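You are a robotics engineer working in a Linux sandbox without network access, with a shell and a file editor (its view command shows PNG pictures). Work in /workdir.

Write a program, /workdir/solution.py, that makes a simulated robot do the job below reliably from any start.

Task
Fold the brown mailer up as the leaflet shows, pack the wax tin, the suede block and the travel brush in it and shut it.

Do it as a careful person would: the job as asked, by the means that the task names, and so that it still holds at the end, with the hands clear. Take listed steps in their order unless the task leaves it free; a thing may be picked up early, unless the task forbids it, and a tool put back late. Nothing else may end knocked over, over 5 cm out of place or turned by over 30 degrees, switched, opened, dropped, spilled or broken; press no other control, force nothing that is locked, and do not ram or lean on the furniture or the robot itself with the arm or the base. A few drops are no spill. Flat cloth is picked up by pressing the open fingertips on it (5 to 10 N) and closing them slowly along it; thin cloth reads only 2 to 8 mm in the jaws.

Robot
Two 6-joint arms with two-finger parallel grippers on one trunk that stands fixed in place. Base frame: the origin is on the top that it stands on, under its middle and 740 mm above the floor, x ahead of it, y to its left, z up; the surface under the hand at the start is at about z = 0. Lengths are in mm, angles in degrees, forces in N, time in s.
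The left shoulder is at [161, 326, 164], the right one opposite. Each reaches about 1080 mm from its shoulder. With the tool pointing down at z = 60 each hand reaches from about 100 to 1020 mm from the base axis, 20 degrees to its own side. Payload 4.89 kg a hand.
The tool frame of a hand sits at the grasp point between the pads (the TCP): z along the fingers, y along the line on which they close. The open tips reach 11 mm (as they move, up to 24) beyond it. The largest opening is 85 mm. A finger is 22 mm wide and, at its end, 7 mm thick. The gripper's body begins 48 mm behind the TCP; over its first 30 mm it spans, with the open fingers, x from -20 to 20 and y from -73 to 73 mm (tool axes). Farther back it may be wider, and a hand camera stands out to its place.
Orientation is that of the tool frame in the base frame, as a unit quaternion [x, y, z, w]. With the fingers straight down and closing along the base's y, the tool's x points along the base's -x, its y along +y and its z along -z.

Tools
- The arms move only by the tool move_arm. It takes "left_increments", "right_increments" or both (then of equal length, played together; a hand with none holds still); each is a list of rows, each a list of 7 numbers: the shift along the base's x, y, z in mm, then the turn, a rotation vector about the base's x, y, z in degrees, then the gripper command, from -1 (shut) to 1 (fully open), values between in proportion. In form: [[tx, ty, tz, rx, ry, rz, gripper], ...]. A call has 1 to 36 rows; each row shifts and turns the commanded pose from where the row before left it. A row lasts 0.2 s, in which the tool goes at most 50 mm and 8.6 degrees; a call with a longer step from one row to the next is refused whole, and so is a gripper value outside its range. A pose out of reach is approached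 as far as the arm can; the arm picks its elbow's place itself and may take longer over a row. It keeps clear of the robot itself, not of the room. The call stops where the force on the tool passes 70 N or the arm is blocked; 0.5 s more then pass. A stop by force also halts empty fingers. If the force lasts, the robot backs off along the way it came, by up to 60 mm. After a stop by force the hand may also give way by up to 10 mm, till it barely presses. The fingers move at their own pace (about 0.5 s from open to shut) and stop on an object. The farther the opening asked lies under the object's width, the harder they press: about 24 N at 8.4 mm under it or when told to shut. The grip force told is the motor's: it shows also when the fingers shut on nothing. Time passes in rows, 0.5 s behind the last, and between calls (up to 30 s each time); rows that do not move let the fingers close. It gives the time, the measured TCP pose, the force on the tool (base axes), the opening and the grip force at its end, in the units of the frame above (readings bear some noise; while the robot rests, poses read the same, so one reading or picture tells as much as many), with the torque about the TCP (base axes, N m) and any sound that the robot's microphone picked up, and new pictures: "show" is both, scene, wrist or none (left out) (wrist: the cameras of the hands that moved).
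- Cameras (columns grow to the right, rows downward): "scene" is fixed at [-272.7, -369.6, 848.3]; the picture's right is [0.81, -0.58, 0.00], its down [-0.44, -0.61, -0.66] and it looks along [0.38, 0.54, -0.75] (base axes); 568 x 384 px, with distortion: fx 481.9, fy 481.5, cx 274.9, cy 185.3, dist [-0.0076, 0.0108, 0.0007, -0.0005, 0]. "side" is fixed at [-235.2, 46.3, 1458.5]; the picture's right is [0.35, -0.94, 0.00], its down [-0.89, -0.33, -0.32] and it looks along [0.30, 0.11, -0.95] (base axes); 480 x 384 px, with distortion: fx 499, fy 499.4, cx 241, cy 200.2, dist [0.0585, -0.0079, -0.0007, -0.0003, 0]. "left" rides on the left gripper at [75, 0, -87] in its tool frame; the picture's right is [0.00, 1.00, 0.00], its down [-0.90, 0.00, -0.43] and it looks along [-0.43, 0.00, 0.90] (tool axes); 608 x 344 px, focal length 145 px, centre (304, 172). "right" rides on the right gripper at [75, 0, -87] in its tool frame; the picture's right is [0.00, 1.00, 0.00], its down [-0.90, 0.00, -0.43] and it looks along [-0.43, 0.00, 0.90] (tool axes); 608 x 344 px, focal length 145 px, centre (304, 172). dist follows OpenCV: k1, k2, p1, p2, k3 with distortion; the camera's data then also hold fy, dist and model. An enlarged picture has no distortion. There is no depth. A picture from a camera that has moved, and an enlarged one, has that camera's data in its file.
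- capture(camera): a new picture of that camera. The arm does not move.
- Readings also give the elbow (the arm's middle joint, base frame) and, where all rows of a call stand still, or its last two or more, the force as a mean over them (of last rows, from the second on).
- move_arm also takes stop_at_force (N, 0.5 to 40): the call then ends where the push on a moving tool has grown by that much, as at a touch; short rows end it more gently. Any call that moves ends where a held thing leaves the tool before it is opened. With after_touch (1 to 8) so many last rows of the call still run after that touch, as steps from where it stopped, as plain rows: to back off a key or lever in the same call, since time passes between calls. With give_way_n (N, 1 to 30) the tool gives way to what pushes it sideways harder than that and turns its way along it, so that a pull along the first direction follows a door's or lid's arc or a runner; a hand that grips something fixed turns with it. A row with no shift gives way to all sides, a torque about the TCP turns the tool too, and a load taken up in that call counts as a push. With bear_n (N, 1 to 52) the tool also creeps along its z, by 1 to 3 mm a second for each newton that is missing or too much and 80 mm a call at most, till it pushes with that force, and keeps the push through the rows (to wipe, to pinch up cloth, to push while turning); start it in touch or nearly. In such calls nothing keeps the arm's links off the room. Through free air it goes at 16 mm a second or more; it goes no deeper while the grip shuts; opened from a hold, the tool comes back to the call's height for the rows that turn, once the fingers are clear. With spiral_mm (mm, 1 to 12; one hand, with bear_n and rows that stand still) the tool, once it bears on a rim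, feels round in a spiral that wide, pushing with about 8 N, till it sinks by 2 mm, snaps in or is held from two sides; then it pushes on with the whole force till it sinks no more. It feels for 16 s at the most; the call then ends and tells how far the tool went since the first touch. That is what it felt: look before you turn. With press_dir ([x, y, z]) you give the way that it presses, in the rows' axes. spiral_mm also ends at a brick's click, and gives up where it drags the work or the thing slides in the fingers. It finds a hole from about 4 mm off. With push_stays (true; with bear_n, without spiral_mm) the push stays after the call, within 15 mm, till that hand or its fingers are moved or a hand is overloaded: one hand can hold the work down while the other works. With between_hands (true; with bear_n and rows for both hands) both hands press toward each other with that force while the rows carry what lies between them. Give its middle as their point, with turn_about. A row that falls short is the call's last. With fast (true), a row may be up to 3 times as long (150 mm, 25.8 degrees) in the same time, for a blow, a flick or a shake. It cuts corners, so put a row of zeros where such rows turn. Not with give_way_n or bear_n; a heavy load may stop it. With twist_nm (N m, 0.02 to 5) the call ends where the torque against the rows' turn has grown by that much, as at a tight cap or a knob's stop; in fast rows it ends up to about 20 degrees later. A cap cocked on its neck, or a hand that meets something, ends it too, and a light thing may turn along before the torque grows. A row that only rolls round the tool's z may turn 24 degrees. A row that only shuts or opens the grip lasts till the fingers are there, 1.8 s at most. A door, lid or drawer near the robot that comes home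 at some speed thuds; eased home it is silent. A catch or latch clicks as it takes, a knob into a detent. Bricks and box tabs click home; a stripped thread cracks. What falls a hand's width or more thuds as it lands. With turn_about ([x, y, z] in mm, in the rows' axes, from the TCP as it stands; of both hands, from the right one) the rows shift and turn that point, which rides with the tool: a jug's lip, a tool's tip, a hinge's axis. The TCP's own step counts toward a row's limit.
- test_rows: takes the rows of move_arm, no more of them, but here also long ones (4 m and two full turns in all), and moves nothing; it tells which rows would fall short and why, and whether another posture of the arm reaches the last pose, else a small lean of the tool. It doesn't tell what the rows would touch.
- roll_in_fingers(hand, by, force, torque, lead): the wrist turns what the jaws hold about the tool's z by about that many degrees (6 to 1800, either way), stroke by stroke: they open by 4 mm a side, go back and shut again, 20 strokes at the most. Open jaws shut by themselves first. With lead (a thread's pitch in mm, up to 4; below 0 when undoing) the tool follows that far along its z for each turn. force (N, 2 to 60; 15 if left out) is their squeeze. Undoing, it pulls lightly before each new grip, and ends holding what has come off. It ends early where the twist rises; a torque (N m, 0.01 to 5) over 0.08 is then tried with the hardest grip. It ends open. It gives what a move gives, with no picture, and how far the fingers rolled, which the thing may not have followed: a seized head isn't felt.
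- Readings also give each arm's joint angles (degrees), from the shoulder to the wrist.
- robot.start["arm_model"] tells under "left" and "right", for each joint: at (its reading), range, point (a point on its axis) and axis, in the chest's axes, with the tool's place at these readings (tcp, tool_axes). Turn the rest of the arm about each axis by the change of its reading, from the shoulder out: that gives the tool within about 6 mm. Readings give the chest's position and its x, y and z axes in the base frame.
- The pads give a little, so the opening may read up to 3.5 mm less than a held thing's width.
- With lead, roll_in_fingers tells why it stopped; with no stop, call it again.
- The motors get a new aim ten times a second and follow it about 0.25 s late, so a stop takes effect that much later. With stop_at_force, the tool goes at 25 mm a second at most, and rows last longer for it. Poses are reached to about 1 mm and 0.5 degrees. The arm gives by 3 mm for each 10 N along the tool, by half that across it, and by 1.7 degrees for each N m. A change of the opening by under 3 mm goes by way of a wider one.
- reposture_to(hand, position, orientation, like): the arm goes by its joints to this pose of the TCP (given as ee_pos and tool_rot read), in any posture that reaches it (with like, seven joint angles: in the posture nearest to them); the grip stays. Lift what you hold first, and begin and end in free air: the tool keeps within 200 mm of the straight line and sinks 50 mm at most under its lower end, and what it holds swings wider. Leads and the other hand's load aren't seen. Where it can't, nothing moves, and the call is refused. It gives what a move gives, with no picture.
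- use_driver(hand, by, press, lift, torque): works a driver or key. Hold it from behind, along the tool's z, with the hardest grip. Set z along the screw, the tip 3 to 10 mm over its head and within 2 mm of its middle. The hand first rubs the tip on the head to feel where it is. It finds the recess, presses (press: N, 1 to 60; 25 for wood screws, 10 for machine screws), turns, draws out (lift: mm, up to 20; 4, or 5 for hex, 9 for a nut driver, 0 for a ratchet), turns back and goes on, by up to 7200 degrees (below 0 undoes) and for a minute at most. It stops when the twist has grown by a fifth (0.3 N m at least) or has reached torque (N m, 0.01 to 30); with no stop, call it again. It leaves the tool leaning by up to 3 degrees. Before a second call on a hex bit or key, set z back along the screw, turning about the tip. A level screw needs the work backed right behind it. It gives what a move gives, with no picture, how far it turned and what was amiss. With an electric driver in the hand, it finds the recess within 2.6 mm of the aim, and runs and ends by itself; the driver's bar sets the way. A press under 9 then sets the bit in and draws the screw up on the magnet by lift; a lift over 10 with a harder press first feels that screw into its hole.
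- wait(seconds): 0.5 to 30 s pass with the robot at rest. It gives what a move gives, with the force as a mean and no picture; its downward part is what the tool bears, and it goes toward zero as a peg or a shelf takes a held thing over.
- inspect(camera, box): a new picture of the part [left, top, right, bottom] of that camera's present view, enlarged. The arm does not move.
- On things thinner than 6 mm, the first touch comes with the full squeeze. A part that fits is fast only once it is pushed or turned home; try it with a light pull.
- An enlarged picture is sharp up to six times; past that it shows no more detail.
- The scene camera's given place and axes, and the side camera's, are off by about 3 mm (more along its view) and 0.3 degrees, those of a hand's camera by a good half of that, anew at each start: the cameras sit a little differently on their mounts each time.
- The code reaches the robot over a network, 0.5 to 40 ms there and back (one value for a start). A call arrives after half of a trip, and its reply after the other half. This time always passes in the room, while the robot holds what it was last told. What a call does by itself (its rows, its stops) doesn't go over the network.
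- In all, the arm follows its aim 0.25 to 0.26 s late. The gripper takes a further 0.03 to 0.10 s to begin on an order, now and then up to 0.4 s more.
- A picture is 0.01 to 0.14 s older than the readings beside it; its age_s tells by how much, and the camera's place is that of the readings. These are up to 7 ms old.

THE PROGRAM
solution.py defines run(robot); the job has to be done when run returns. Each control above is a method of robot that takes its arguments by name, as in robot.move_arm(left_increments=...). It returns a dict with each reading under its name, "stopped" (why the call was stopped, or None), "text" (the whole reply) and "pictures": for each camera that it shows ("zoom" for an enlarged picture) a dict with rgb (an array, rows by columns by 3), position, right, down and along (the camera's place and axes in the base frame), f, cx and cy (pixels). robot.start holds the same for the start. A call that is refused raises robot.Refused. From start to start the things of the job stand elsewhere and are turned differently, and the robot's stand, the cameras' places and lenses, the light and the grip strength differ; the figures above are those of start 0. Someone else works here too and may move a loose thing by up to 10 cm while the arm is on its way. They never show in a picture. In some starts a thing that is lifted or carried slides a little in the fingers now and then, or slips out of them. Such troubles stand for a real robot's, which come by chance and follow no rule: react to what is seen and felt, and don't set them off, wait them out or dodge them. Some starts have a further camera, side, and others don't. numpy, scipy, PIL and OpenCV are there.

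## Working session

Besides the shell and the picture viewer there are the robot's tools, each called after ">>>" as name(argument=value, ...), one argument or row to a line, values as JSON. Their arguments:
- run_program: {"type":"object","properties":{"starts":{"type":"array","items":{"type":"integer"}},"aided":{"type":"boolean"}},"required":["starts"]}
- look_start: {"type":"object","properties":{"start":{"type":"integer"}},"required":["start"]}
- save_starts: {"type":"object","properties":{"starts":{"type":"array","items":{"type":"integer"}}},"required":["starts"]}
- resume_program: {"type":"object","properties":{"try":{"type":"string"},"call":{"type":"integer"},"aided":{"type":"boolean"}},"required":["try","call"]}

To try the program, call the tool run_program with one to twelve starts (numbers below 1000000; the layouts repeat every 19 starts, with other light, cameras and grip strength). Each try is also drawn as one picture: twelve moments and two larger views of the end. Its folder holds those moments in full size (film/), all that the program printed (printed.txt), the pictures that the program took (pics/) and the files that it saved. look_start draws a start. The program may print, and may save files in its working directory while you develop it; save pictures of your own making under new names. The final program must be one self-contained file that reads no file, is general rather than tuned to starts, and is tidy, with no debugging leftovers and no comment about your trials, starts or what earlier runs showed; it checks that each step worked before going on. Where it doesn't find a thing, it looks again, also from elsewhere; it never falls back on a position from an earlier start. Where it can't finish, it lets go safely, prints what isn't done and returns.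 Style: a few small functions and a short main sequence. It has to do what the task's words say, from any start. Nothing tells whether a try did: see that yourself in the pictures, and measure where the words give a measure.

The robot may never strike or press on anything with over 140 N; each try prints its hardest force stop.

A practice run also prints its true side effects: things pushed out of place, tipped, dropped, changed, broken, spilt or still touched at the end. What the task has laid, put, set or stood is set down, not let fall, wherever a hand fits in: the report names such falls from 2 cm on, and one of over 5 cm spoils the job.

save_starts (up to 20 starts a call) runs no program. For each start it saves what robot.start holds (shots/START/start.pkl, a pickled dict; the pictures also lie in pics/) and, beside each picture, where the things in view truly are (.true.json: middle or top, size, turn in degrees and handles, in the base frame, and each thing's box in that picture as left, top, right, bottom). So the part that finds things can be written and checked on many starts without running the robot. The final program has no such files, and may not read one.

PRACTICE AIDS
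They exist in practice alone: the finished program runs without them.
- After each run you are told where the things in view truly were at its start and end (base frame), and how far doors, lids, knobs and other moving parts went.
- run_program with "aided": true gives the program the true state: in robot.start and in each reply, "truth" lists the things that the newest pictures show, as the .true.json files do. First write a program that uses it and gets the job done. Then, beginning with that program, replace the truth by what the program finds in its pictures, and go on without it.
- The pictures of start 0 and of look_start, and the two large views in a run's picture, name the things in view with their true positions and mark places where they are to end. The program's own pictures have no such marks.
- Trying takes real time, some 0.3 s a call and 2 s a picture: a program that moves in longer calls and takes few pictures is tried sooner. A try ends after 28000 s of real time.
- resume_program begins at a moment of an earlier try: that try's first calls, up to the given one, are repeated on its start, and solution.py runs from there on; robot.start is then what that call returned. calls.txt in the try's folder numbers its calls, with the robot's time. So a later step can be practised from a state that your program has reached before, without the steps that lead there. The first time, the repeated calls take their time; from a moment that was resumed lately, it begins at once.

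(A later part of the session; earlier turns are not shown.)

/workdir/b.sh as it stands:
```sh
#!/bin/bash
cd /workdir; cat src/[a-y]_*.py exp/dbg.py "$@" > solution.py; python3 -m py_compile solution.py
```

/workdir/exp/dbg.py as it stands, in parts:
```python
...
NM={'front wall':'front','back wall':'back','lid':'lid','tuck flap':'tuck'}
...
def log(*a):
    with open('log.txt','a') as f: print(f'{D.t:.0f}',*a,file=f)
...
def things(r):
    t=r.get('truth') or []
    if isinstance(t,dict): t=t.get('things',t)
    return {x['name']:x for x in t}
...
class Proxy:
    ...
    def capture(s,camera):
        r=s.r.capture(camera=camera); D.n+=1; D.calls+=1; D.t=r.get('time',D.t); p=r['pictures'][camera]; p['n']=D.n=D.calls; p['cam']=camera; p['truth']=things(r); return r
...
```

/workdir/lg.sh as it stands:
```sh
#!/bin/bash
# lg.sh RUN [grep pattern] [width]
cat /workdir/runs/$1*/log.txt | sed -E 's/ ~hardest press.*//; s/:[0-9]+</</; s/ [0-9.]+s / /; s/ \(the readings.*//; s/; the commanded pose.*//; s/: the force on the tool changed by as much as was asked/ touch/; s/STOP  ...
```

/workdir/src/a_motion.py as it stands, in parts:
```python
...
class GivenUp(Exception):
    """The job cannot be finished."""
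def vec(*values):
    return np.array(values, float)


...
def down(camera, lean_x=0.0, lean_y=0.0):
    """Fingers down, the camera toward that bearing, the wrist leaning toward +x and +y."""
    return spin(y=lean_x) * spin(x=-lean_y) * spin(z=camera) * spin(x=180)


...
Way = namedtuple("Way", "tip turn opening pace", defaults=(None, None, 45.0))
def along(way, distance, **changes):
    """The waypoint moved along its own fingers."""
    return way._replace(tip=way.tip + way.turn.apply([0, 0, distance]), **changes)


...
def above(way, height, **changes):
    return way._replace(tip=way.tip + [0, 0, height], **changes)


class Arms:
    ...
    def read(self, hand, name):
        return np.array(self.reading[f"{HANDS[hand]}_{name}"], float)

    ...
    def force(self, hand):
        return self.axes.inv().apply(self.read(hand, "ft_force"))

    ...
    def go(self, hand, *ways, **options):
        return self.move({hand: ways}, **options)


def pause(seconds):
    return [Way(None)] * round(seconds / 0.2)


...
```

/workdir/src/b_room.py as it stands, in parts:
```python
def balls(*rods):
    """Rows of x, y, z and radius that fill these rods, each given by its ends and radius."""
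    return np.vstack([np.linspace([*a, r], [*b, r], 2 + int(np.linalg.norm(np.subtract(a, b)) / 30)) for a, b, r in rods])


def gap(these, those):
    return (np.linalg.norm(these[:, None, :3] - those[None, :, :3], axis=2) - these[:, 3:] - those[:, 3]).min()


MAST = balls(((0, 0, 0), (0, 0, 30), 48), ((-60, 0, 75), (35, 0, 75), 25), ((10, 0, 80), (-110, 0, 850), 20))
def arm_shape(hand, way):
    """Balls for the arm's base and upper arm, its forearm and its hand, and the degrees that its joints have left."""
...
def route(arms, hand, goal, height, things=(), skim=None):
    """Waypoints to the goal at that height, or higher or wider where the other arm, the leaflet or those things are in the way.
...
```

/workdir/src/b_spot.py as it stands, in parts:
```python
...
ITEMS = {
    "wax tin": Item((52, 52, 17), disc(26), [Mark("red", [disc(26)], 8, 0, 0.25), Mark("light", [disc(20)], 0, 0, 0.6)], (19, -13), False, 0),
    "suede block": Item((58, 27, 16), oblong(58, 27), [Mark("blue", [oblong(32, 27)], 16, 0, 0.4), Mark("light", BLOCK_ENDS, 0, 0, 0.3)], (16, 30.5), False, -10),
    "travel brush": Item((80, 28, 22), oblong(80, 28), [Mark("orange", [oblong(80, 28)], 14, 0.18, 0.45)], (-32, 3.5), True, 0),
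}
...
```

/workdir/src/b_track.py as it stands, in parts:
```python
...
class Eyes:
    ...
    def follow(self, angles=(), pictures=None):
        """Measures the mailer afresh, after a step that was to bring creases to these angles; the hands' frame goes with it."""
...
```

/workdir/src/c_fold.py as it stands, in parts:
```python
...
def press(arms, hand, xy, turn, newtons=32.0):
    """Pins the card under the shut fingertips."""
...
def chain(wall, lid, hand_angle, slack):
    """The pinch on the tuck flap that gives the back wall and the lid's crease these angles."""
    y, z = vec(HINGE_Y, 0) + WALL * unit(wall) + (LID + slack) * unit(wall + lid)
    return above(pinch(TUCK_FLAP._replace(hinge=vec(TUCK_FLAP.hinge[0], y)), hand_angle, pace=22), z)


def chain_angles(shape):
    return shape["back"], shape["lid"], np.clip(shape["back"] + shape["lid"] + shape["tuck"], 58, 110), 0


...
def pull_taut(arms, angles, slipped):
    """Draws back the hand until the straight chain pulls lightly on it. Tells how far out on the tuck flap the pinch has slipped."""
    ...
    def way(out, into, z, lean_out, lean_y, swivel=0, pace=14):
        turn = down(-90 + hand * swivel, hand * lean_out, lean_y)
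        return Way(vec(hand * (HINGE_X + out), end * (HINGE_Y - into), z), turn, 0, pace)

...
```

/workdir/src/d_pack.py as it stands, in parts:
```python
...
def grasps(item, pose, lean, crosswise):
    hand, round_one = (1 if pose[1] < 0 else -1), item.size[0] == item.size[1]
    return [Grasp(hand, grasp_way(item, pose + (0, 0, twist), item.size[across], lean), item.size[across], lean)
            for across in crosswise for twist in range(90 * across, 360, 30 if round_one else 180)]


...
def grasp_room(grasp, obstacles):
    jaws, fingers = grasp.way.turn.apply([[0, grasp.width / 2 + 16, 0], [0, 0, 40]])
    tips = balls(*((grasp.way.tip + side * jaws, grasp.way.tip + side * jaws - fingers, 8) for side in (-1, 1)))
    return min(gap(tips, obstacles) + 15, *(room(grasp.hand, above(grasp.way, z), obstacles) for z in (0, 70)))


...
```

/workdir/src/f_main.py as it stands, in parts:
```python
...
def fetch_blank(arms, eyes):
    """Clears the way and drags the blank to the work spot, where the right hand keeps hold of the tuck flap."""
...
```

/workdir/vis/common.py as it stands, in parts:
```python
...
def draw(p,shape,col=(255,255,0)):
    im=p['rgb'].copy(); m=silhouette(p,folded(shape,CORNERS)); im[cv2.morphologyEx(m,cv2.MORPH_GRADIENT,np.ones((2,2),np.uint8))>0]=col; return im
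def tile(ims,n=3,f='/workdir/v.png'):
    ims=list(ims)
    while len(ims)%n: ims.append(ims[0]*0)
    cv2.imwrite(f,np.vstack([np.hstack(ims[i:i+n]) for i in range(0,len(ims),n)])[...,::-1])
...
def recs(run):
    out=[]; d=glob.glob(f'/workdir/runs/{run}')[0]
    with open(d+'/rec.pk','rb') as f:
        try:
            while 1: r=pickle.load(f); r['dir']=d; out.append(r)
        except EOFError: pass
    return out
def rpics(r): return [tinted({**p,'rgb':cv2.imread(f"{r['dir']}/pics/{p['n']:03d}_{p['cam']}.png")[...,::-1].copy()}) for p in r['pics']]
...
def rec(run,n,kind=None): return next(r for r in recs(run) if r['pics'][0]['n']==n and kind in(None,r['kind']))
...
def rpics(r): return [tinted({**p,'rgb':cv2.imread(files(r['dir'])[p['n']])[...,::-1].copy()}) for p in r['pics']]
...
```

```bash
cd /workdir && cat exp/chain.py; grep -h "CH\|chain" runs/039_start11[5-8]/log.txt | cut -c1-260 | head -30; ./lg.sh 040_start117 'fold_back_wall|pull_taut' 150 | tail -12
```

```text
def peek(tag,arms):
    T={}
    for c in('left','right','scene'): T.update(things(arms.robot.r.capture(camera=c)))
    P={NM[n[13:]]:t['now'] for n,t in T.items() if 'now' in t and n[13:] in NM}
    log('PEEK',tag,[P.get(k) for k in('back','lid','tuck')],arms.force(1).round())
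def fold_tray(arms,eyes):
    p0=eyes.pose(); L={(132,63):'A',(178,-49):'A',(203,14):'B',(142,94):'B',(163,-5):'C',(200,42):'C',(184,44):'D',(163,87):'D'}
    v=L[min(L,key=lambda k:np.linalg.norm(p0[:2]-k))]; log('PEEK variant',v)
    first={'A':[(25,0,65,4),(60,0,85,5),(100,0,115,5.5)],'B':[(25,0,58,4),(60,0,62,5),(100,0,90,5.5)],'C':[(25,0,58,4),(60,0,62,5),(100,0,90,5.5)],'D':[(25,0,58,6),(60,0,62,8),(100,0,90,9)]}[v]
    legs=[([first[0]],.4),([first[1]],.4),([first[2]],5 if v=='C' else .4),([(60,0,70,3+3*(v=='D')),(20,0,56,2+3*(v=='D'))],.4)]
    fetch_blank(arms, eyes)
    turn, last, slipped = down(-90, -17, -15), chain_angles(eyes.shape), 0
    arms.go(-1, *route(arms, -1, Way(vec(0, -24, 50), turn, 0), 200))
    eyes.follow()
    press(arms, -1, (0, -24), turn, 38)
    for leg, seconds in legs:
        arms.go(1, *(along(chain(*angles), -slipped) for a, b in zip([last, *leg], leg) for angles in np.linspace(a, b, 5)[1:]), *pause(seconds))
        last = leg[-1]; peek(last,arms)
    arms.go(1, Way(None, opening=85), along(arms.at(1), -50, opening=85),*pause(1)); peek('free',arms)
    raise GivenUp('exp')
def let_go(arms): pass
9 SEARCH survey:628<run p6 wax tin [  85. -280.    0.] sc[0.48] err[4. 6. 0.] z9
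9 SEARCH survey:628<run p6 suede block [ 25. 265. 150.] sc[0.34] err[ 1. -4. 10.] z8
9 SEARCH survey:628<run p6 travel brush [ 290. -275.  120.] sc[0.66] err[ 1.  3. -2.] z11
9 SEARCH survey:628<run p6 wax tin [  45. -260.    0.] sc[0.2] err[5. 3. 0.] z9
9 SEARCH survey:628<run p6 suede block [195. 245. 170.] sc[0.33] err[-4. -7.  9.] z8
9 SEARCH survey:628<run p6 travel brush [ 310. -270.  130.] sc[0.89] err[ 2.  5. -5.] z11
9 SEARCH survey:628<run p6 wax tin [  70. -245.    0.] sc[0.51] err[1. 5. 0.] z9
9 SEARCH survey:628<run p6 suede block [ 80. 180. 170.] sc[0.41] err[-1. -2.  3.] z8
9 SEARCH survey:628<run p6 travel brush [ 220. -135.  170.] sc[0.4] err[3. 3. 2.] z13
7 SEARCH survey:628<run p6 wax tin [ 285. -155.    0.] sc[0.44] err[0. 4. 0.] z9
7 SEARCH survey:628<run p6 suede block [295. 255. 120.] sc[0.54] err[ 1. -2. -6.] z8
7 SEARCH survey:628<run p6 travel brush [ 130. -190.  140.] sc[0.74] err[ 1.  3. -2.] z11
107 SEE fold_back_wall<fold p61 [240 -17 -90] 312/330 err[-2.2 -0.7  0.1]
108   c63 press<fold_back_wall L[-3 -23 14] e[-2.9 1.1 3.9] rF[-2 0 4]
110   c64 press<fold_back_wall L[0 -24 4] e[0.2 0.5 10.7] lF[-6 -2 32]
118   c66 fold_back_wall<fold lF[-7 0 40] R[31 -11 179] rF[9 3 -5] o2.2
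122   c67 fold_back_wall<fold lF[-7 0 39] R[30 221 56] rF[1 3 1] o2.2
123   c68 pull_taut<fold_back_wall lF[-7 0 39] R[30 221 57] o2.2
124   c69 pull_taut<fold_back_wall lF[-6 -1 39] R[30 222 58] rF[2 -5 0] o2.2
132   c70 fold_back_wall<fold lF[-6 0 39] R[32 22 152] rF[10 1 5] o2.2
136   c71 fold_back_wall<fold lF[-6 -1 40] R[32 22 152] rF[8 1 5] o2.2
139   c72 fold_back_wall<fold lF[-5 -1 38] R[31 110 167] o2.2
141   c73 fold_back_wall<fold lF[-7 -1 39] R[117 1 189] e[-3. 1.2 -1.4]
141   c74 fold_back_wall<fold L[1 -23 17]
```

```bash
cd /workdir && grep PEEK runs/039*/log.txt | sed 's/runs.039_start//; s/.log.txt:[0-9]* PEEK//' | awk '{k=$1; $1=""; a[k]=a[k] $0} END{for(k in a) print k a[k]}' | sed 's/  */ /g' | cut -c1-330; ./lg.sh 040_start131 'catch_edge|lift_flap|grab_flap' 150 | head -20; ./lg.sh 038_start131 'fold_back_wall|pull_taut' 150 | tail -12
```

```text
115 variant A (25, 0, 65, 4) [20.2, 5.9, 36.9] [ 1. -5. -4.] (60, 0, 85, 5) [53.3, 6.1, 22.9] [-2. -0. -3.] (100, 0, 115, 5.5) [94.2, 4.9, 12.6] [ 4. 2. -4.] (20, 0, 56, 2) [21.2, -0.9, 34.7] [-1. -5. -3.] free [27.9, -1.0, 34.5] [-1. 1. -0.]
116 variant A (25, 0, 65, 4) [21.6, 6.0, 36.7] [-0. -5. -3.] (60, 0, 85, 5) [52.6, 6.1, 23.5] [-3. -1. -5.] (100, 0, 115, 5.5) [93.5, 4.6, 13.3] [-5. 2. -4.] (20, 0, 56, 2) [21.1, -0.8, 35.0] [-2. -7. -2.] free [27.7, -0.8, 33.9] [-1. 0. -1.]
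117 variant B (25, 0, 58, 4) [21.6, 5.2, 29.8] [-0. -8. -4.] (60, 0, 62, 5) [52.7, 5.2, 0.6] [ 4. -2. -5.] (100, 0, 90, 5.5) [93.6, 4.3, -11.9] [ 3. 1. -5.] (20, 0, 56, 2) [21.3, 0.2, 33.8] [-1. -7. -4.] free [27.8, 0.2, 17.9] [ 0. -0. 0.]
118 variant B (25, 0, 58, 4) [21.2, 5.4, 30.3] [-2. -6. -4.] (60, 0, 62, 5) [52.4, 5.1, 1.0] [ 1. -1. -5.] (100, 0, 90, 5.5) [93.5, 4.5, -11.7] [-2. 1. -5.] (20, 0, 56, 2) [20.7, 0.1, 34.2] [-1. -6. -2.] free [27.8, 0.1, 19.2] [-0. 0. -0.]
120 variant C (25, 0, 58, 4) [20.8, 6.6, 29.7] [ 0. -6. -4.] (60, 0, 62, 5) [52.5, 6.1, 0.2] [-1. -1. -5.] (100, 0, 90, 5.5) [94.1, 4.3, -12.1] [ 0. 1. -3.] (20, 0, 56, 2) [20.9, -0.2, 34.2] [ 0. -5. -2.] free [30.9, -0.3, 16.2] [ 1. 0. -0.]
124 variant C (25, 0, 58, 4) [21.5, 6.6, 29.4] [-0. -5. -2.] (60, 0, 62, 5) [53.9, 4.9, 0.2] [-1. -2. -6.] (100, 0, 90, 5.5) [95.1, 4.2, -13.1] [ 3. 2. -4.] (20, 0, 56, 2) [20.9, 0.1, 34.0] [-1. -3. -1.] free [31.1, 0.1, 12.9] [-0. -1. 0.]
126 variant D (25, 0, 58, 6) [18.4, 4.4, 31.3] [ 1. -9. -5.] (60, 0, 62, 8) [51.0, 4.7, 2.0] [ 0. -3. -6.] (100, 0, 90, 9) [92.3, 3.9, -11.4] [ 1. 2. -5.] (20, 0, 56, 5) [20.5, -0.1, 33.2] [ 0. -9. -3.] free [27.4, -0.1, 19.2] [ 0. -1. -0.]
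132 variant D
73   c31 stand_by<grab_flap R[170 198 280]
77   c32 grab_flap<fetch_blank L[27 135 50]
85   c33 grab_flap<fetch_blank R[65 260 90]
88   c34 grab_flap<fetch_blank R[29 277 61]
88 SEE grab_flap<fetch_blank p35 [169 -51 262] 167/176 err[ 0.4 -1.   0.3]
89   c37 press<grab_flap L[27 136 9]
90   c38 press<grab_flap L[28 135 4] e[0.7 -0.1 10.1] lF[-3 -1 25]
92   c40 lift_flap<grab_flap lF[-1 -3 29] R[30 277 43]
92 SEE lift_flap<grab_flap p41 [169 -52 262] 129/144 err[ 1.4 -0.6  0.2] tuck=-0(0)
94   c43 catch_edge<lift_flap lF[-2 -4 30] R[29 277 6]
95   c44 catch_edge<lift_flap lF[-1 -3 29] R[30 278 0] rF[-2 0 8]
96   c45 catch_edge<lift_flap lF[-2 -4 30] R[30 274 0] e[0.1 5. 2.9] rF[0 12 6]
100   c46 catch_edge<lift_flap lF[-1 -3 30] R[30 247 48] e[0.1 3.8 3.2] rF[0 7 7]
100   c47 lift_flap<grab_flap lF[-1 -4 30] R[30 278 41]
100 SEE lift_flap<grab_flap p48 [170 -52 262] 120/131 err[ 1.3 -0.3  0.2] tuck=24(25)
108   c50 grab_flap<fetch_blank lF[-2 -3 30] R[30 242 60] o33.9
110   c51 close_on<grab_flap lF[-1 -3 30] R[31 219 23] o1.9
111   c52 grab_flap<fetch_blank L[27 134 45]
116   c53 stand_by<grab_flap L[-324 123 280]
177   c89 lift_flap<fold_front_wall lF[-6 -2 36] R[55 -126 45]
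115   c60 fold_back_wall<fold L[0 -24 48]
115 SEE fold_back_wall<fold p61 [260 -41 -78] 263/318 err[-0.5 -0.1  0.3]
117   c63 press<fold_back_wall L[1 -24 9]
118   c64 press<fold_back_wall L[0 -24 4] e[0.2 0.1 10.7] lF[-6 0 26]
124   c66 fold_back_wall<fold lF[-7 0 37] R[31 10 184] rF[5 3 -4] o2.1
128   c67 fold_back_wall<fold lF[-6 2 36] R[29 213 78] rF[-1 -6 -2] o2.1
136   c68 fold_back_wall<fold lF[-6 -3 36] R[31 23 149] rF[9 2 2] o2.1
140   c69 fold_back_wall<fold lF[-7 -3 35] R[31 23 149] rF[7 1 2] o2.1
142   c70 fold_back_wall<fold lF[-6 -2 35] R[30 110 163] o2.1
144   c71 fold_back_wall<fold lF[-7 0 36] R[119 1 189]
145   c72 fold_back_wall<fold L[1 -23 20]
```

View /workdir/runs/040_start131/film.png

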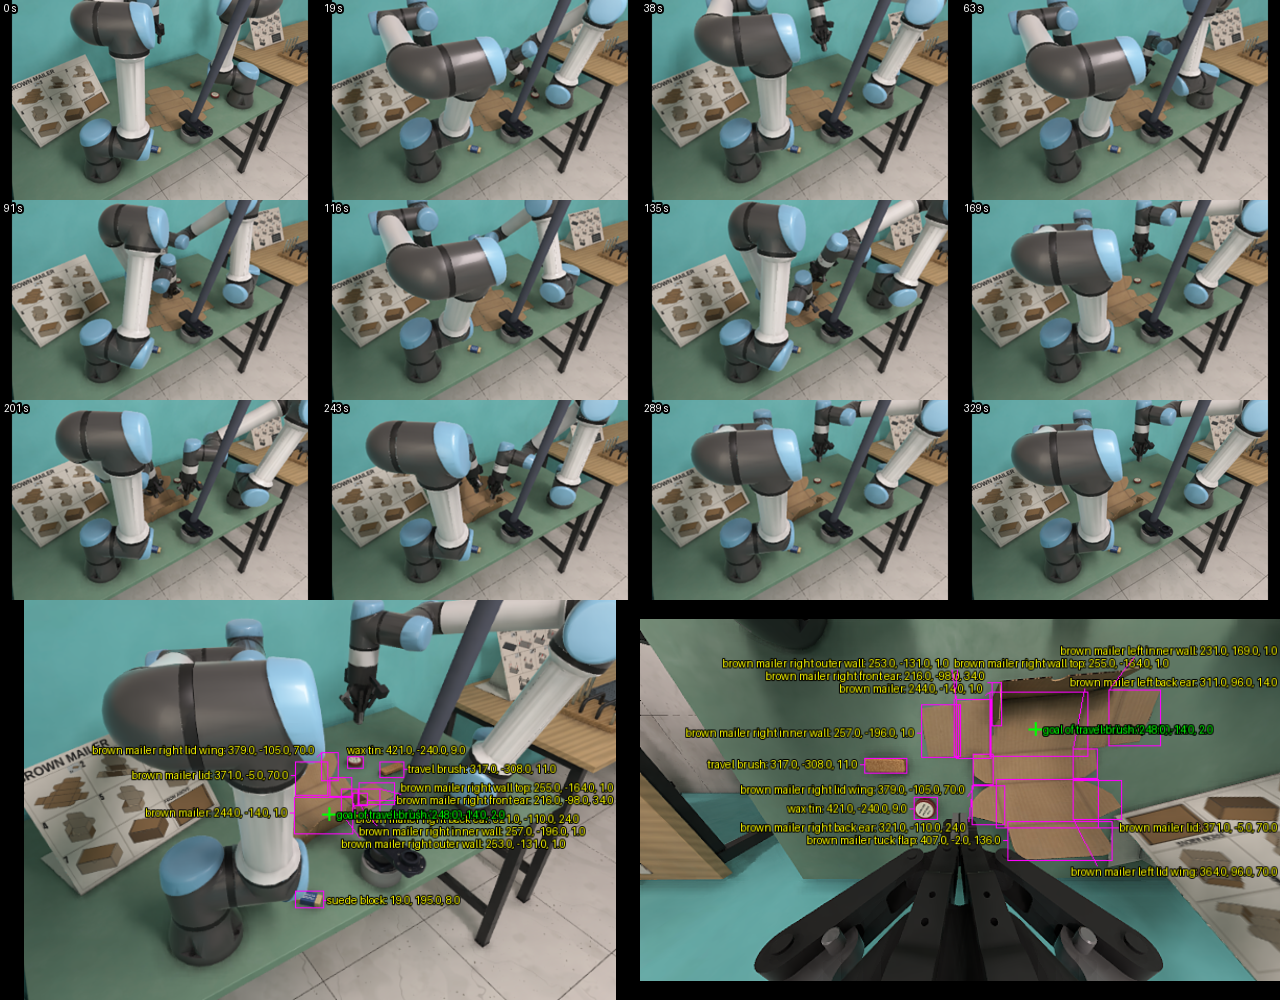

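```bash
cd /workdir && cat > exp/chain.py <<'EOF'

def peek(tag,arms):
    T={}
    for c in('left','scene'): T.update(things(arms.robot.r.capture(camera=c)))
    P={NM[n[13:]]:t['now'] for n,t in T.items() if 'now' in t and n[13:] in NM}
    log('PEEK',vec(*tag).round().astype(int),[P.get(k) for k in('back','lid','tuck')],arms.force(1).round(),arms.read(1,'finger_force'))
def fold_tray(arms,eyes):
    legs = (([(25, 0, 65, 4), (60, 0, 85, 5), (107, 0, 120, 5.5)], 3), ([(60, 0, 80, 3)],.4),([(35,0,65,2.5)],.4),([(12, 0, 51, 2)], 0.4))
    fetch_blank(arms, eyes)
    turn, last, slipped = down(-90, -17, -15), chain_angles(eyes.shape), 0
    arms.go(-1, *route(arms, -1, Way(vec(0, -24, 50), turn, 0), 200))
    eyes.follow()
    press(arms, -1, (0, -24), turn, 38)
    for leg, seconds in legs:
        arms.go(1, *(along(chain(*angles), -slipped) for a, b in zip([last, *leg], leg) for angles in np.linspace(a, b, 5)[1:]), *pause(seconds))
        last = leg[-1]; peek(last,arms)
    slipped = pull_taut(arms, last, slipped); peek([slipped],arms)
    for a in [*np.linspace(last,(30,-30,51,0),5)[1:],*np.linspace((30,-30,51,0),(55,-50,58,0),5)[1:]]:
        arms.go(1,along(chain(*a),-slipped),*pause(.4)); peek(a,arms)
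    raise GivenUp('exp')
def let_go(arms): pass
EOF
./b.sh exp/chain.py
```

```text
(no output)
```

>>> run_program(
  starts=[131,117],
  aided=true,
)

```text
start 131: the program ran to its end; ended at 121 s after 92 calls; force stops 0; side effects: care box is still touched; care box flap is still touched; picture: runs/041_start131/film.png
truly, at the start (base frame, mm): brown mailer middle [170.0, -51.0, 1.0], turned -98.0 degrees; wax tin middle [170.0, -331.0, 9.0], turned -122.0 degrees; brown mailer inside top [174.0, -51.0, 2.0], turned -98.0 degrees; suede block middle [19.0, 195.0, 8.0], turned 42.0 degrees; travel brush middle [317.0, -308.0, 11.0], turned 89.0 degrees; brown mailer tuck flap middle [401.0, -85.0, 1.0], turned to -0.0 degrees (shut 90.0, open 0.0); brown mailer left lid wing middle [342.0, 25.0, 1.0], turned to 0.0 degrees (shut 90.0, open 0.0); brown mailer lid middle [326.0, -74.0, 1.0], turned to -0.0 degrees (shut 90.0, open 0.0); brown mailer left back ear middle [262.0, 41.0, 1.0], turned to 0.0 degrees (shut 90.0, open 0.0); brown mailer back wall middle [249.0, -62.0, 1.0], turned to -0.0 degrees (shut 90.0, open 0.0); brown mailer right lid wing middle [312.0, -173.0, 1.0], turned to 0.0 degrees (shut 90.0, open 0.0); brown mailer right back ear middle [232.0, -166.0, 1.0], turned to 0.0 degrees (shut 90.0, open 0.0); brown mailer left outer wall middle [187.0, 65.0, 1.0], turned to -0.0 degrees (shut 90.0, open 0.0); brown mailer left wall top middle [192.0, 98.0, 1.0], turned to -0.0 degrees (shut 90.0, open 0.0); brown mailer left inner wall middle [197.0, 130.0, 1.0], turned to -0.0 degrees (shut 90.0, open 0.0); brown mailer right outer wall middle [153.0, -167.0, 1.0], turned to -0.0 degrees (shut 90.0, open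 0.0)
truly, at the end (base frame, mm): brown mailer middle [241.0, -17.0, 1.0], turned -89.0 degrees; wax tin middle [420.0, -238.0, 9.0], turned 88.0 degrees; brown mailer inside top [245.0, -17.0, 2.0], turned -89.0 degrees; suede block middle [19.0, 195.0, 8.0], turned 42.0 degrees; travel brush middle [318.0, -308.0, 11.0], turned 88.0 degrees; brown mailer tuck flap middle [436.0, -15.0, 84.0], turned to 52.3 degrees (shut 90.0, open 0.0); brown mailer front wall middle [162.0, -17.0, 2.0], turned to 1.4 degrees (shut 90.0, open 0.0); brown mailer lid middle [374.0, -15.0, 55.0], turned to -46.3 degrees (shut 90.0, open 0.0); brown mailer back wall middle [308.0, -16.0, 26.0], turned to 52.4 degrees (shut 90.0, open 0.0); brown mailer left front ear middle [162.0, 87.0, 2.0], turned to 0.2 degrees (shut 90.0, open 0.0); brown mailer right lid wing middle [375.0, -116.0, 55.0], turned to 0.5 degrees (shut 90.0, open 0.0); brown mailer left outer wall middle [240.0, 100.0, 1.0], turned to 0.2 degrees (shut 90.0, open 0.0); brown mailer right front ear middle [164.0, -122.0, 2.0], turned to 0.1 degrees (shut 90.0, open 0.0); brown mailer right outer wall middle [242.0, -134.0, 1.0], turned to 0.1 degrees (shut 90.0, open 0.0); brown mailer left back ear middle [306.0, 88.0, 24.0], turned to 0.2 degrees (shut 90.0, open 0.0); brown mailer right back ear middle [308.0, -121.0, 24.0], turned to 0.4 degrees (shut 90.0, open 0.0)
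truly, parts that move: brown mailer tuck flap turns from 90 (shut) to 0 (open) degrees: -0 at the start, -0 to 58.3 on the way, 52.3 at the end; brown mailer left lid wing turns from 90 (shut) to 0 (open) degrees: 0 at the start, 0 to 0.2 on the way, 0.2 at the end; brown mailer lid turns from 90 (shut) to 0 (open) degrees: -0 at the start, -46.3 to 4.1 on the way, -46.3 at the end; brown mailer left back ear turns from 90 (shut) to 0 (open) degrees: 0 at the start, 0 to 0.2 on the way, 0.2 at the end; brown mailer back wall turns from 90 (shut) to 0 (open) degrees: -0 at the start, -0.1 to 101.5 on the way, 52.4 at the end; brown mailer right lid wing turns from 90 (shut) to 0 (open) degrees: 0 at the start, 0 to 0.5 on the way, 0.5 at the end; brown mailer right back ear turns from 90 (shut) to 0 (open) degrees: 0 at the start, 0 to 0.4 on the way, 0.4 at the end; brown mailer left outer wall turns from 90 (shut) to 0 (open) degrees: -0 at the start, -0 to 0.2 on the way, 0.2 at the end
Not finished: exp

start 117: the program ran to its end; ended at 147 s after 105 calls; force stops 0; side effects: care box is still touched; care box flap is still touched; picture: runs/041_start117/film.png
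truly, at the start (base frame, mm): brown mailer middle [203.0, 14.0, 1.0], turned -86.0 degrees; brown mailer inside top [207.0, 14.0, 2.0], turned -86.0 degrees; suede block middle [81.0, 182.0, 8.0], turned 167.0 degrees; travel brush middle [217.0, -138.0, 13.0], turned 168.0 degrees; brown mailer tuck flap middle [436.0, 29.0, 1.0], turned to -0.0 degrees (shut 90.0, open 0.0); brown mailer left lid wing middle [354.0, 125.0, 1.0], turned to 0.0 degrees (shut 90.0, open 0.0); brown mailer lid middle [361.0, 24.0, 1.0], turned to -0.0 degrees (shut 90.0, open 0.0); mailer leaflet middle [514.0, 441.0, 133.0], turned -81.0 degrees; brown mailer right lid wing middle [368.0, -76.0, 1.0], turned to 0.0 degrees (shut 90.0, open 0.0); brown mailer left back ear middle [274.0, 123.0, 1.0], turned to 0.0 degrees (shut 90.0, open 0.0); brown mailer back wall middle [283.0, 19.0, 1.0], turned to -0.0 degrees (shut 90.0, open 0.0); brown mailer right inner wall middle [215.0, -169.0, 1.0], turned to 0.0 degrees (shut 90.0, open 0.0); brown mailer right back ear middle [288.0, -85.0, 1.0], turned to 0.0 degrees (shut 90.0, open 0.0)
truly, at the end (base frame, mm): brown mailer middle [240.0, -18.0, 1.0], turned -90.0 degrees; wax tin middle [69.0, -250.0, 9.0], turned -54.0 degrees; brown mailer inside top [244.0, -18.0, 2.0], turned -90.0 degrees; suede block middle [340.0, 417.0, 8.0], turned 0.0 degrees; travel brush middle [340.0, -298.0, 11.0], turned -90.0 degrees; brown mailer tuck flap middle [435.0, -16.0, 84.0], turned to 52.2 degrees (shut 90.0, open 0.0); brown mailer front wall middle [161.0, -18.0, 2.0], turned to 1.3 degrees (shut 90.0, open 0.0); brown mailer lid middle [373.0, -17.0, 56.0], turned to -46.9 degrees (shut 90.0, open 0.0); brown mailer back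 wall middle [308.0, -17.0, 26.0], turned to 52.9 degrees (shut 90.0, open 0.0); brown mailer left front ear middle [162.0, 86.0, 2.0], turned to 0.2 degrees (shut 90.0, open 0.0); brown mailer right lid wing middle [375.0, -117.0, 56.0], turned to 0.4 degrees (shut 90.0, open 0.0); brown mailer left outer wall middle [239.0, 99.0, 1.0], turned to 0.2 degrees (shut 90.0, open 0.0); brown mailer right front ear middle [164.0, -123.0, 2.0], turned to 0.1 degrees (shut 90.0, open 0.0); brown mailer right outer wall middle [241.0, -135.0, 1.0], turned to 0.1 degrees (shut 90.0, open 0.0); brown mailer left back ear middle [306.0, 87.0, 24.0], turned to 0.2 degrees (shut 90.0, open 0.0); brown mailer left wall top middle [239.0, 133.0, 1.0], turned to -0.0 degrees (shut 90.0, open 0.0)
truly, parts that move: brown mailer tuck flap turns from 90 (shut) to 0 (open) degrees: -0 at the start, -0 to 58.6 on the way, 52.2 at the end; brown mailer left lid wing turns from 90 (shut) to 0 (open) degrees: 0 at the start, 0 to 0.3 on the way, 0.3 at the end; brown mailer lid turns from 90 (shut) to 0 (open) degrees: -0 at the start, -46.9 to 4.6 on the way, -46.9 at the end; brown mailer right lid wing turns from 90 (shut) to 0 (open) degrees: 0 at the start, 0 to 0.4 on the way, 0.4 at the end; brown mailer left back ear turns from 90 (shut) to 0 (open) degrees: 0 at the start, 0 to 0.2 on the way, 0.2 at the end; brown mailer back wall turns from 90 (shut) to 0 (open) degrees: -0 at the start, -0.1 to 101.9 on the way, 52.9 at the end; brown mailer right inner wall turns from 90 (shut) to 0 (open) degrees: 0 at the start, 0 to 0 on the way, 0 at the end; brown mailer right back ear turns from 90 (shut) to 0 (open) degrees: 0 at the start, 0 to 0.4 on the way, 0.4 at the end
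Not finished: exp
```

```bash
cd /workdir && for s in 131 117; do grep PEEK runs/041_start$s/log.txt | cut -d' ' -f3- | sed 's/  */ /g'; echo; done; ./lg.sh 040_start142 '.' 260 | grep -B6 -m1 FAILED
```

```text
[107 0 120 6] [101.5, 4.1, 10.9] [ 6. 2. -4.] 14.2
[60 0 80 3] [59.8, 0.4, 19.1] [-2. -1. -5.] 13.8
[35 0 65 2] [35.8, -0.8, 29.3] [-2. -4. -3.] 13.6
[12 0 51 2] [13.2, -1.6, 38.4] [ 0. -4. -0.] 13.8
[0] [13.2, -1.6, 38.4] [ 0. -4. -0.] 13.8
[16 -8 51 2] [13.2, -1.6, 39.0] [-0. -2. 0.] 13.9
[ 21 -15 51 1] [13.0, -1.6, 39.8] [-1. 3. 1.] 13.9
[ 26 -22 51 0] [12.8, -1.6, 40.7] [-1. 6. 2.] 14.0
[ 30 -30 51 0] [12.9, -2.0, 42.0] [ 0. 10. 2.] 14.0
[ 36 -35 53 0] [16.5, -3.1, 41.9] [ 1. 13. 3.] 14.2
[ 42 -40 54 0] [38.6, -34.1, 51.0] [1. 6. 2.] 13.9
[ 49 -45 56 0] [45.3, -39.8, 51.4] [-0. 5. 2.] 13.7
[ 55 -50 58 0] [52.4, -46.3, 52.3] [-0. 4. 3.] 14.0

[107 0 120 6] [101.9, 4.6, 10.8] [ 7. 3. -4.] 34.3
[60 0 80 3] [59.9, 0.7, 19.3] [ 2. -1. -2.] 34.3
[35 0 65 2] [35.1, -0.5, 30.1] [ 1. -3. -2.] 34.5
[12 0 51 2] [12.7, -1.6, 39.5] [ 1. -2. 0.] 34.5
[2] [13.3, -1.6, 38.8] [-1. -4. -0.] 34.3
[16 -8 51 2] [13.3, -1.6, 38.8] [ 1. -3. -1.] 34.5
[ 21 -15 51 1] [13.2, -1.6, 39.6] [0. 1. 0.] 34.7
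[ 26 -22 51 0] [13.0, -1.6, 40.2] [0. 6. 2.] 34.5
[ 30 -30 51 0] [13.0, -2.0, 41.2] [ 2. 10. 4.] 34.8
[ 36 -35 53 0] [16.6, -2.5, 40.2] [ 4. 13. 4.] 34.4
[ 42 -40 54 0] [37.6, -32.5, 50.1] [2. 6. 3.] 34.4
[ 49 -45 56 0] [46.1, -40.8, 51.2] [1. 5. 1.] 34.6
[ 55 -50 58 0] [52.9, -46.9, 52.2] [3. 3. 2.] 34.6

424 SEE set_down<transfer p233 [247 -18 -85] 216/267 err[-1.9 -2.7 -0.8]
424 LOOK set_down<transfer p233 wax tin [238.4 -37.3   0. ] sc[0.71, 0.74] err[1.4 0.7 0. ] z11
428   c235 stand_by<pick R[241 72 280]
433   c236 pick<transfer L[-341 -59 67]
433 LOOK relocate<pick p237 suede block [158.5 333.5 165.5] sc[0.87, 1.0] err[-1.5 -1.5 -0.5] z8
434   c238 pick<transfer L[-348 -60 50] e[2.2 -1.2 5.7] ~left hand out of reach, approached as far as the arm can: row 1 (row 1: the arm would meet the robot's body; short by 6.0 mm and 1.0 degrees)
434 FAILED pick<transfer out of reach
```

```bash
cd /workdir && ./lg.sh 040_start142 '.' 230 | grep -A16 -m1 FAILED | sed 's/, approached as far as the arm can//'; ./lg.sh 038_start104 '.' 200 | grep -B2 -A4 -m1 'LOOK.*suede'
```

```text
434 FAILED pick<transfer out of reach
435   c239 let_go<transfer R[241 72 280]
436   c240 let_go<transfer L[-313 -60 79]
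437   c241 let_go<transfer L[-314 -59 130]
445   c242 pick<transfer L[-350 -59 84] e[0.1 1.5 16.9] ~left hand out of reach: row 28 (row 28: the arm would meet the robot's body; short by 17.0 mm and 0.0 degrees)
445 FAILED pick<transfer out of reach
445   c243 let_go<transfer R[241 72 280]
446   c244 let_go<transfer L[-317 -72 114]
447   c245 let_go<transfer L[-316 -71 132]
452   c246 pick<transfer L[-352 -53 174] e[1.3 -1.3 105. ] ~left hand out of reach: row 15 (row 15: the arm would meet the robot's body; short by 24.0 mm and 0.0 degrees)
452 FAILED pick<transfer out of reach
453   c247 let_go<transfer R[241 72 280]
454   c248 let_go<transfer L[-352 -53 174]
458   c249 pick<transfer L[-354 -52 191] e[2.7 -1.5 122. ] ~left hand out of reach: row 4 (row 4: the arm would meet the robot's body; short by 1.0 mm and 5.0 degrees)
458 FAILED pick<transfer out of reach
458   c250 let_go<transfer R[241 72 280]
459   c251 let_go<transfer L[-354 -52 191]
412   c225 stand_by<pick R[234 96 280]
418   c226 pick<transfer L[-334 -73 68]
418 LOOK relocate<pick p227 suede block [160.  334.5 163. ] sc[1.24, 1.33] err[ 0.  -0.5 -3. ] z8
419   c228 pick<transfer L[-349 -77 40] o53.4
423   c229 pick<transfer L[-353 -80 61] o27.0
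427   c230 set_down<transfer L[-259 19 90] o27.0
428   c231 lower<set_down L[-257 19 87] o27.0
```

```bash
cd /workdir && ./lg.sh 040_start142 'SEARCH.*suede' 130;  ./lg.sh 038_start104 'SEARCH.*suede' 130; ./lg.sh 038_start111 '.' 250 | grep -B3 -m1 FAILED | sed 's/, approached as far as the arm can//'; grep -n "test_rows" -r src_old exp loc 2>/dev/null | head -5; cd vis; cat > t5.py <<'EOF'
from common import *
it=ITEMS['suede block']; NO=balls(((2000,0,0),(2000,0,10),1))
def why(hand,way,obs=NO):
    near,middle,far,j=arm_shape(hand,way); whole=np.vstack([near,middle,far])
    v=dict(j=2*j,s=gap(near,far)-45,m=gap(whole,MAST),t=(far[:,2]-far[:,3]).min()+10); return ' '.join(f'{k}{x:.0f}' for k,x in v.items())
for lean in(42,-42,50,-50):
  for g in grasps(it,vec(158.5,333.5,165.5),lean,[False,True]):
    r=grasp_room(g,NO)
    if r>-5: print(lean,g.width,g.way.turn.apply([0,0,-1]).round(2),'cam',g.way.turn.apply([1,0,0]).round(2),round(r),why(-1,g.way),'|',why(-1,above(g.way,50)))
EOF
python3 t5.py; grep -n "row\|short" /workdir/runs/040_start142/calls.txt | sed -n 1,3p | cut -c1-300
```

```text
6 SEARCH survey<run p6 suede block [160. 325. 170.] sc[0.38] err[  0. -10.   4.] z8
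6 SEARCH survey<run p6 suede block [160. 325. 150.] sc[0.55] err[  0. -10. -16.] z8
45 LOOK relocate<pick p20 suede block [ 179.  -362.5  161. ] sc[1.15, 1.24] err[ 0.   1.5 -1. ] z8
47   c21 pick<transfer R[-215 -88 47] e[0.7 -2.1 2.7]
48   c22 pick<transfer R[-215 -87 33] e[6.3 -4.6 -26.1] ~right hand out of reach: row 3 (row 3: the arm would meet the robot's body; short by 8.0 mm and 0.0 degrees)
48 FAILED pick<transfer out of reach
exp/e7.py:9:        r=robot.test_rows(**{h+'_increments':[[float(x) for x in q] for q in rows]})
-42 27 [ 0.7 -0.2  0.7] cam [ 0.7 -0.2 -0.7] 12 j12 s39 m190 t32 | j12 s22 m190 t82
50 58 [-0.2 -0.7  0.6] cam [0.2 0.6 0.8] 4 j70 s14 m104 t50 | j95 s10 m109 t100
50 27 [ 0.7 -0.2  0.6] cam [-0.6  0.2  0.8] 13 j133 s13 m189 t52 | j155 s17 m189 t102
-50 58 [-0.2 -0.7  0.6] cam [-0.2 -0.6 -0.8] 4 j69 s14 m104 t11 | j69 s10 m109 t61
-50 27 [ 0.7 -0.2  0.6] cam [ 0.6 -0.2 -0.8] 8 j8 s55 m189 t13 | j8 s35 m189 t63
```

```bash
cd /workdir && ./lg.sh 040_start141 'roll_side|push_till|press_tabs|SEE|FAIL' 150 | sed -n '/^352/,/^432/p' | cut -c1-150 | awk 'NR<26 || /SEE/'; cd vis; cat > t6.py <<'EOF'
from common import *
r=rec('040_start141',334); p=rpics(r)[0]
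r2=[x for x in recs('040_start141') if 'look_over' in x.get('who','')][0]; ps=rpics(r2)
g=lambda m:np.dstack([np.uint8(255*np.clip(m,0,1))]*3)
tile([p['rgb'],g(p['orange']),g(p['thing']),g((p['card']+1)/2),draw(ps[0],r2['seen']),draw(ps[1],r2['seen'])],2)
EOF
python3 t6.py
```

```text
352 SEE fold<fold_tray p177 [235 -25 -85] 122/135 err[-1.8 -0.2  0.1] front=91(88) back=83(82) lid=-35(-37)
361 SEE lift_flap<lift_side p185 [234 -26 -84] 25/25 err[ 0.5 -1.2  0.6] Ri=32(0)
365   c187 roll_side<fold_side lF[-7 -3 29] R[230 31 87] e[-1.8 2.7 2.5]
366   c188 hold_floor<roll_side L[122 -9 89] e[2. -1. 4.1] R[230 30 87] e[-1.8 2.5 2.1]
368   c189 hold_floor<roll_side L[-56 0 89] e[3.6 0. 3.6]
371   c192 roll_side<fold_side lF[-5 -4 23] R[226 30 5]
378   c193 roll_side<fold_side lF[-3 -3 22] R[83 32 26] e[-0.3 3.4 1.7] rF[1 -1 3] o2.3
379   c194 roll_side<fold_side lF[-2 -1 6] R[82 33 20] e[-0.8 4.1 8.7] o3.9 STOP row 3 (right hand): the held thing left the tool
380   c195 roll_side<fold_side L[-39 2 4] e[2.7 1.8 7.9] lF[2 2 21] R[84 29 12] o3.9
381   c196 push_till_click<roll_side lF[3 1 21] R[83 29 9] rF[2 4 10] o3.9
382   c197 push_till_click<roll_side lF[3 2 22] R[83 29 8] e[-0.7 -0. 5.4] rF[3 5 20] o3.9
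382   c198 push_till_click<roll_side lF[3 1 22] R[83 29 8] e[-0.7 -0.1 7.7] rF[-2 4 26] o3.9
383   c199 push_till_click<roll_side lF[3 2 21] R[83 29 8] e[-0.6 -0.1 10.2] rF[-2 3 33] o3.9
384   c200 push_till_click<roll_side lF[3 2 22] R[83 29 8] e[-0.5 0.1 12.6] rF[-2 3 39] o3.9
385   c201 push_till_click<roll_side lF[3 2 22] R[83 29 8] e[-0.5 0.1 15.1] rF[1 4 49] o3.9
388   c202 roll_side<fold_side lF[2 1 22] R[128 -2 129] o19.8
388 SEE fold_side<fold p203 [238 -23 -84] 144/162 err[-1.7  1.9  0.7] Rw=98 Rr=85 Ri=94
391   c205 press_tabs<fold_side L[-44 -6 86] e[-4. -2.6 1. ]
392   c206 press_tabs<fold_side L[-152 -4 129] e[-1.6 -3.6 -1.3]
394   c207 press_tabs<fold_side R[80 1 71]
395   c208 push_till_click<press_tabs R[80 0 61]
395   c209 push_till_click<press_tabs R[80 0 58]
396   c210 push_till_click<press_tabs R[81 0 55]
397   c211 push_till_click<press_tabs R[80 0 52]
398   c212 push_till_click<press_tabs R[80 0 48]
425 SEE look_over<fold p238 [232 -25 -87] 224/300 err[-1.3  1.4  0. ] Rw=93(0) Rr=85(1) Ri=94(0)
434 SEE lift_flap<lift_side p246 [232 -26 -87] 34/36 err[-0.4  1.2 -0.3] Li=3(-0)
443 SEE lift_flap<lift_side p253 [232 -27 -87] 29/30 err[ 0.3  0.7 -0.7] Li=29(26)
469 SEE fold_side<fold p270 [233 -28 -87] 174/217 err[ 1.2 -0.1 -0.2] Lw=49 Lr=85(35) Li=94(70) Rw=90(0) Rr=85(1)
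469 SEE fold<fold_tray p272 [234 -27 -87] 192/216 err[ 0.7  0.2 -0.3] Lw=50 Lr=85(35) Li=94(70) Rw=90(0) Rr=85(1)
479 SEE look_over<fold p278 [234 -23 -87] 296/365 err[-3.7  0.8 -0.3] Lw=54(51) Lr=81(35) Li=93(70)
504 SEE fold_side<fold p295 [235 -27 -87] 197/220 err[ 0.7 -0.   0.1] Lw=97 Lr=85(75) Li=94(104) Rw=90(0) Rr=85(1)
515 SEE fold<fold_tray p307 [236 -25 -87] 203/232 err[-2.   0.4  0. ] Lw=92(90) Lr=85(86) Li=94(94)
540 SEE set_down<transfer p319 [237 -28 -87] 292/318 err[1.2 1.  0.2]
564 SEE set_down<transfer p330 [235 -26 -87] 222/263 err[-0.7 -0.   0. ]
```

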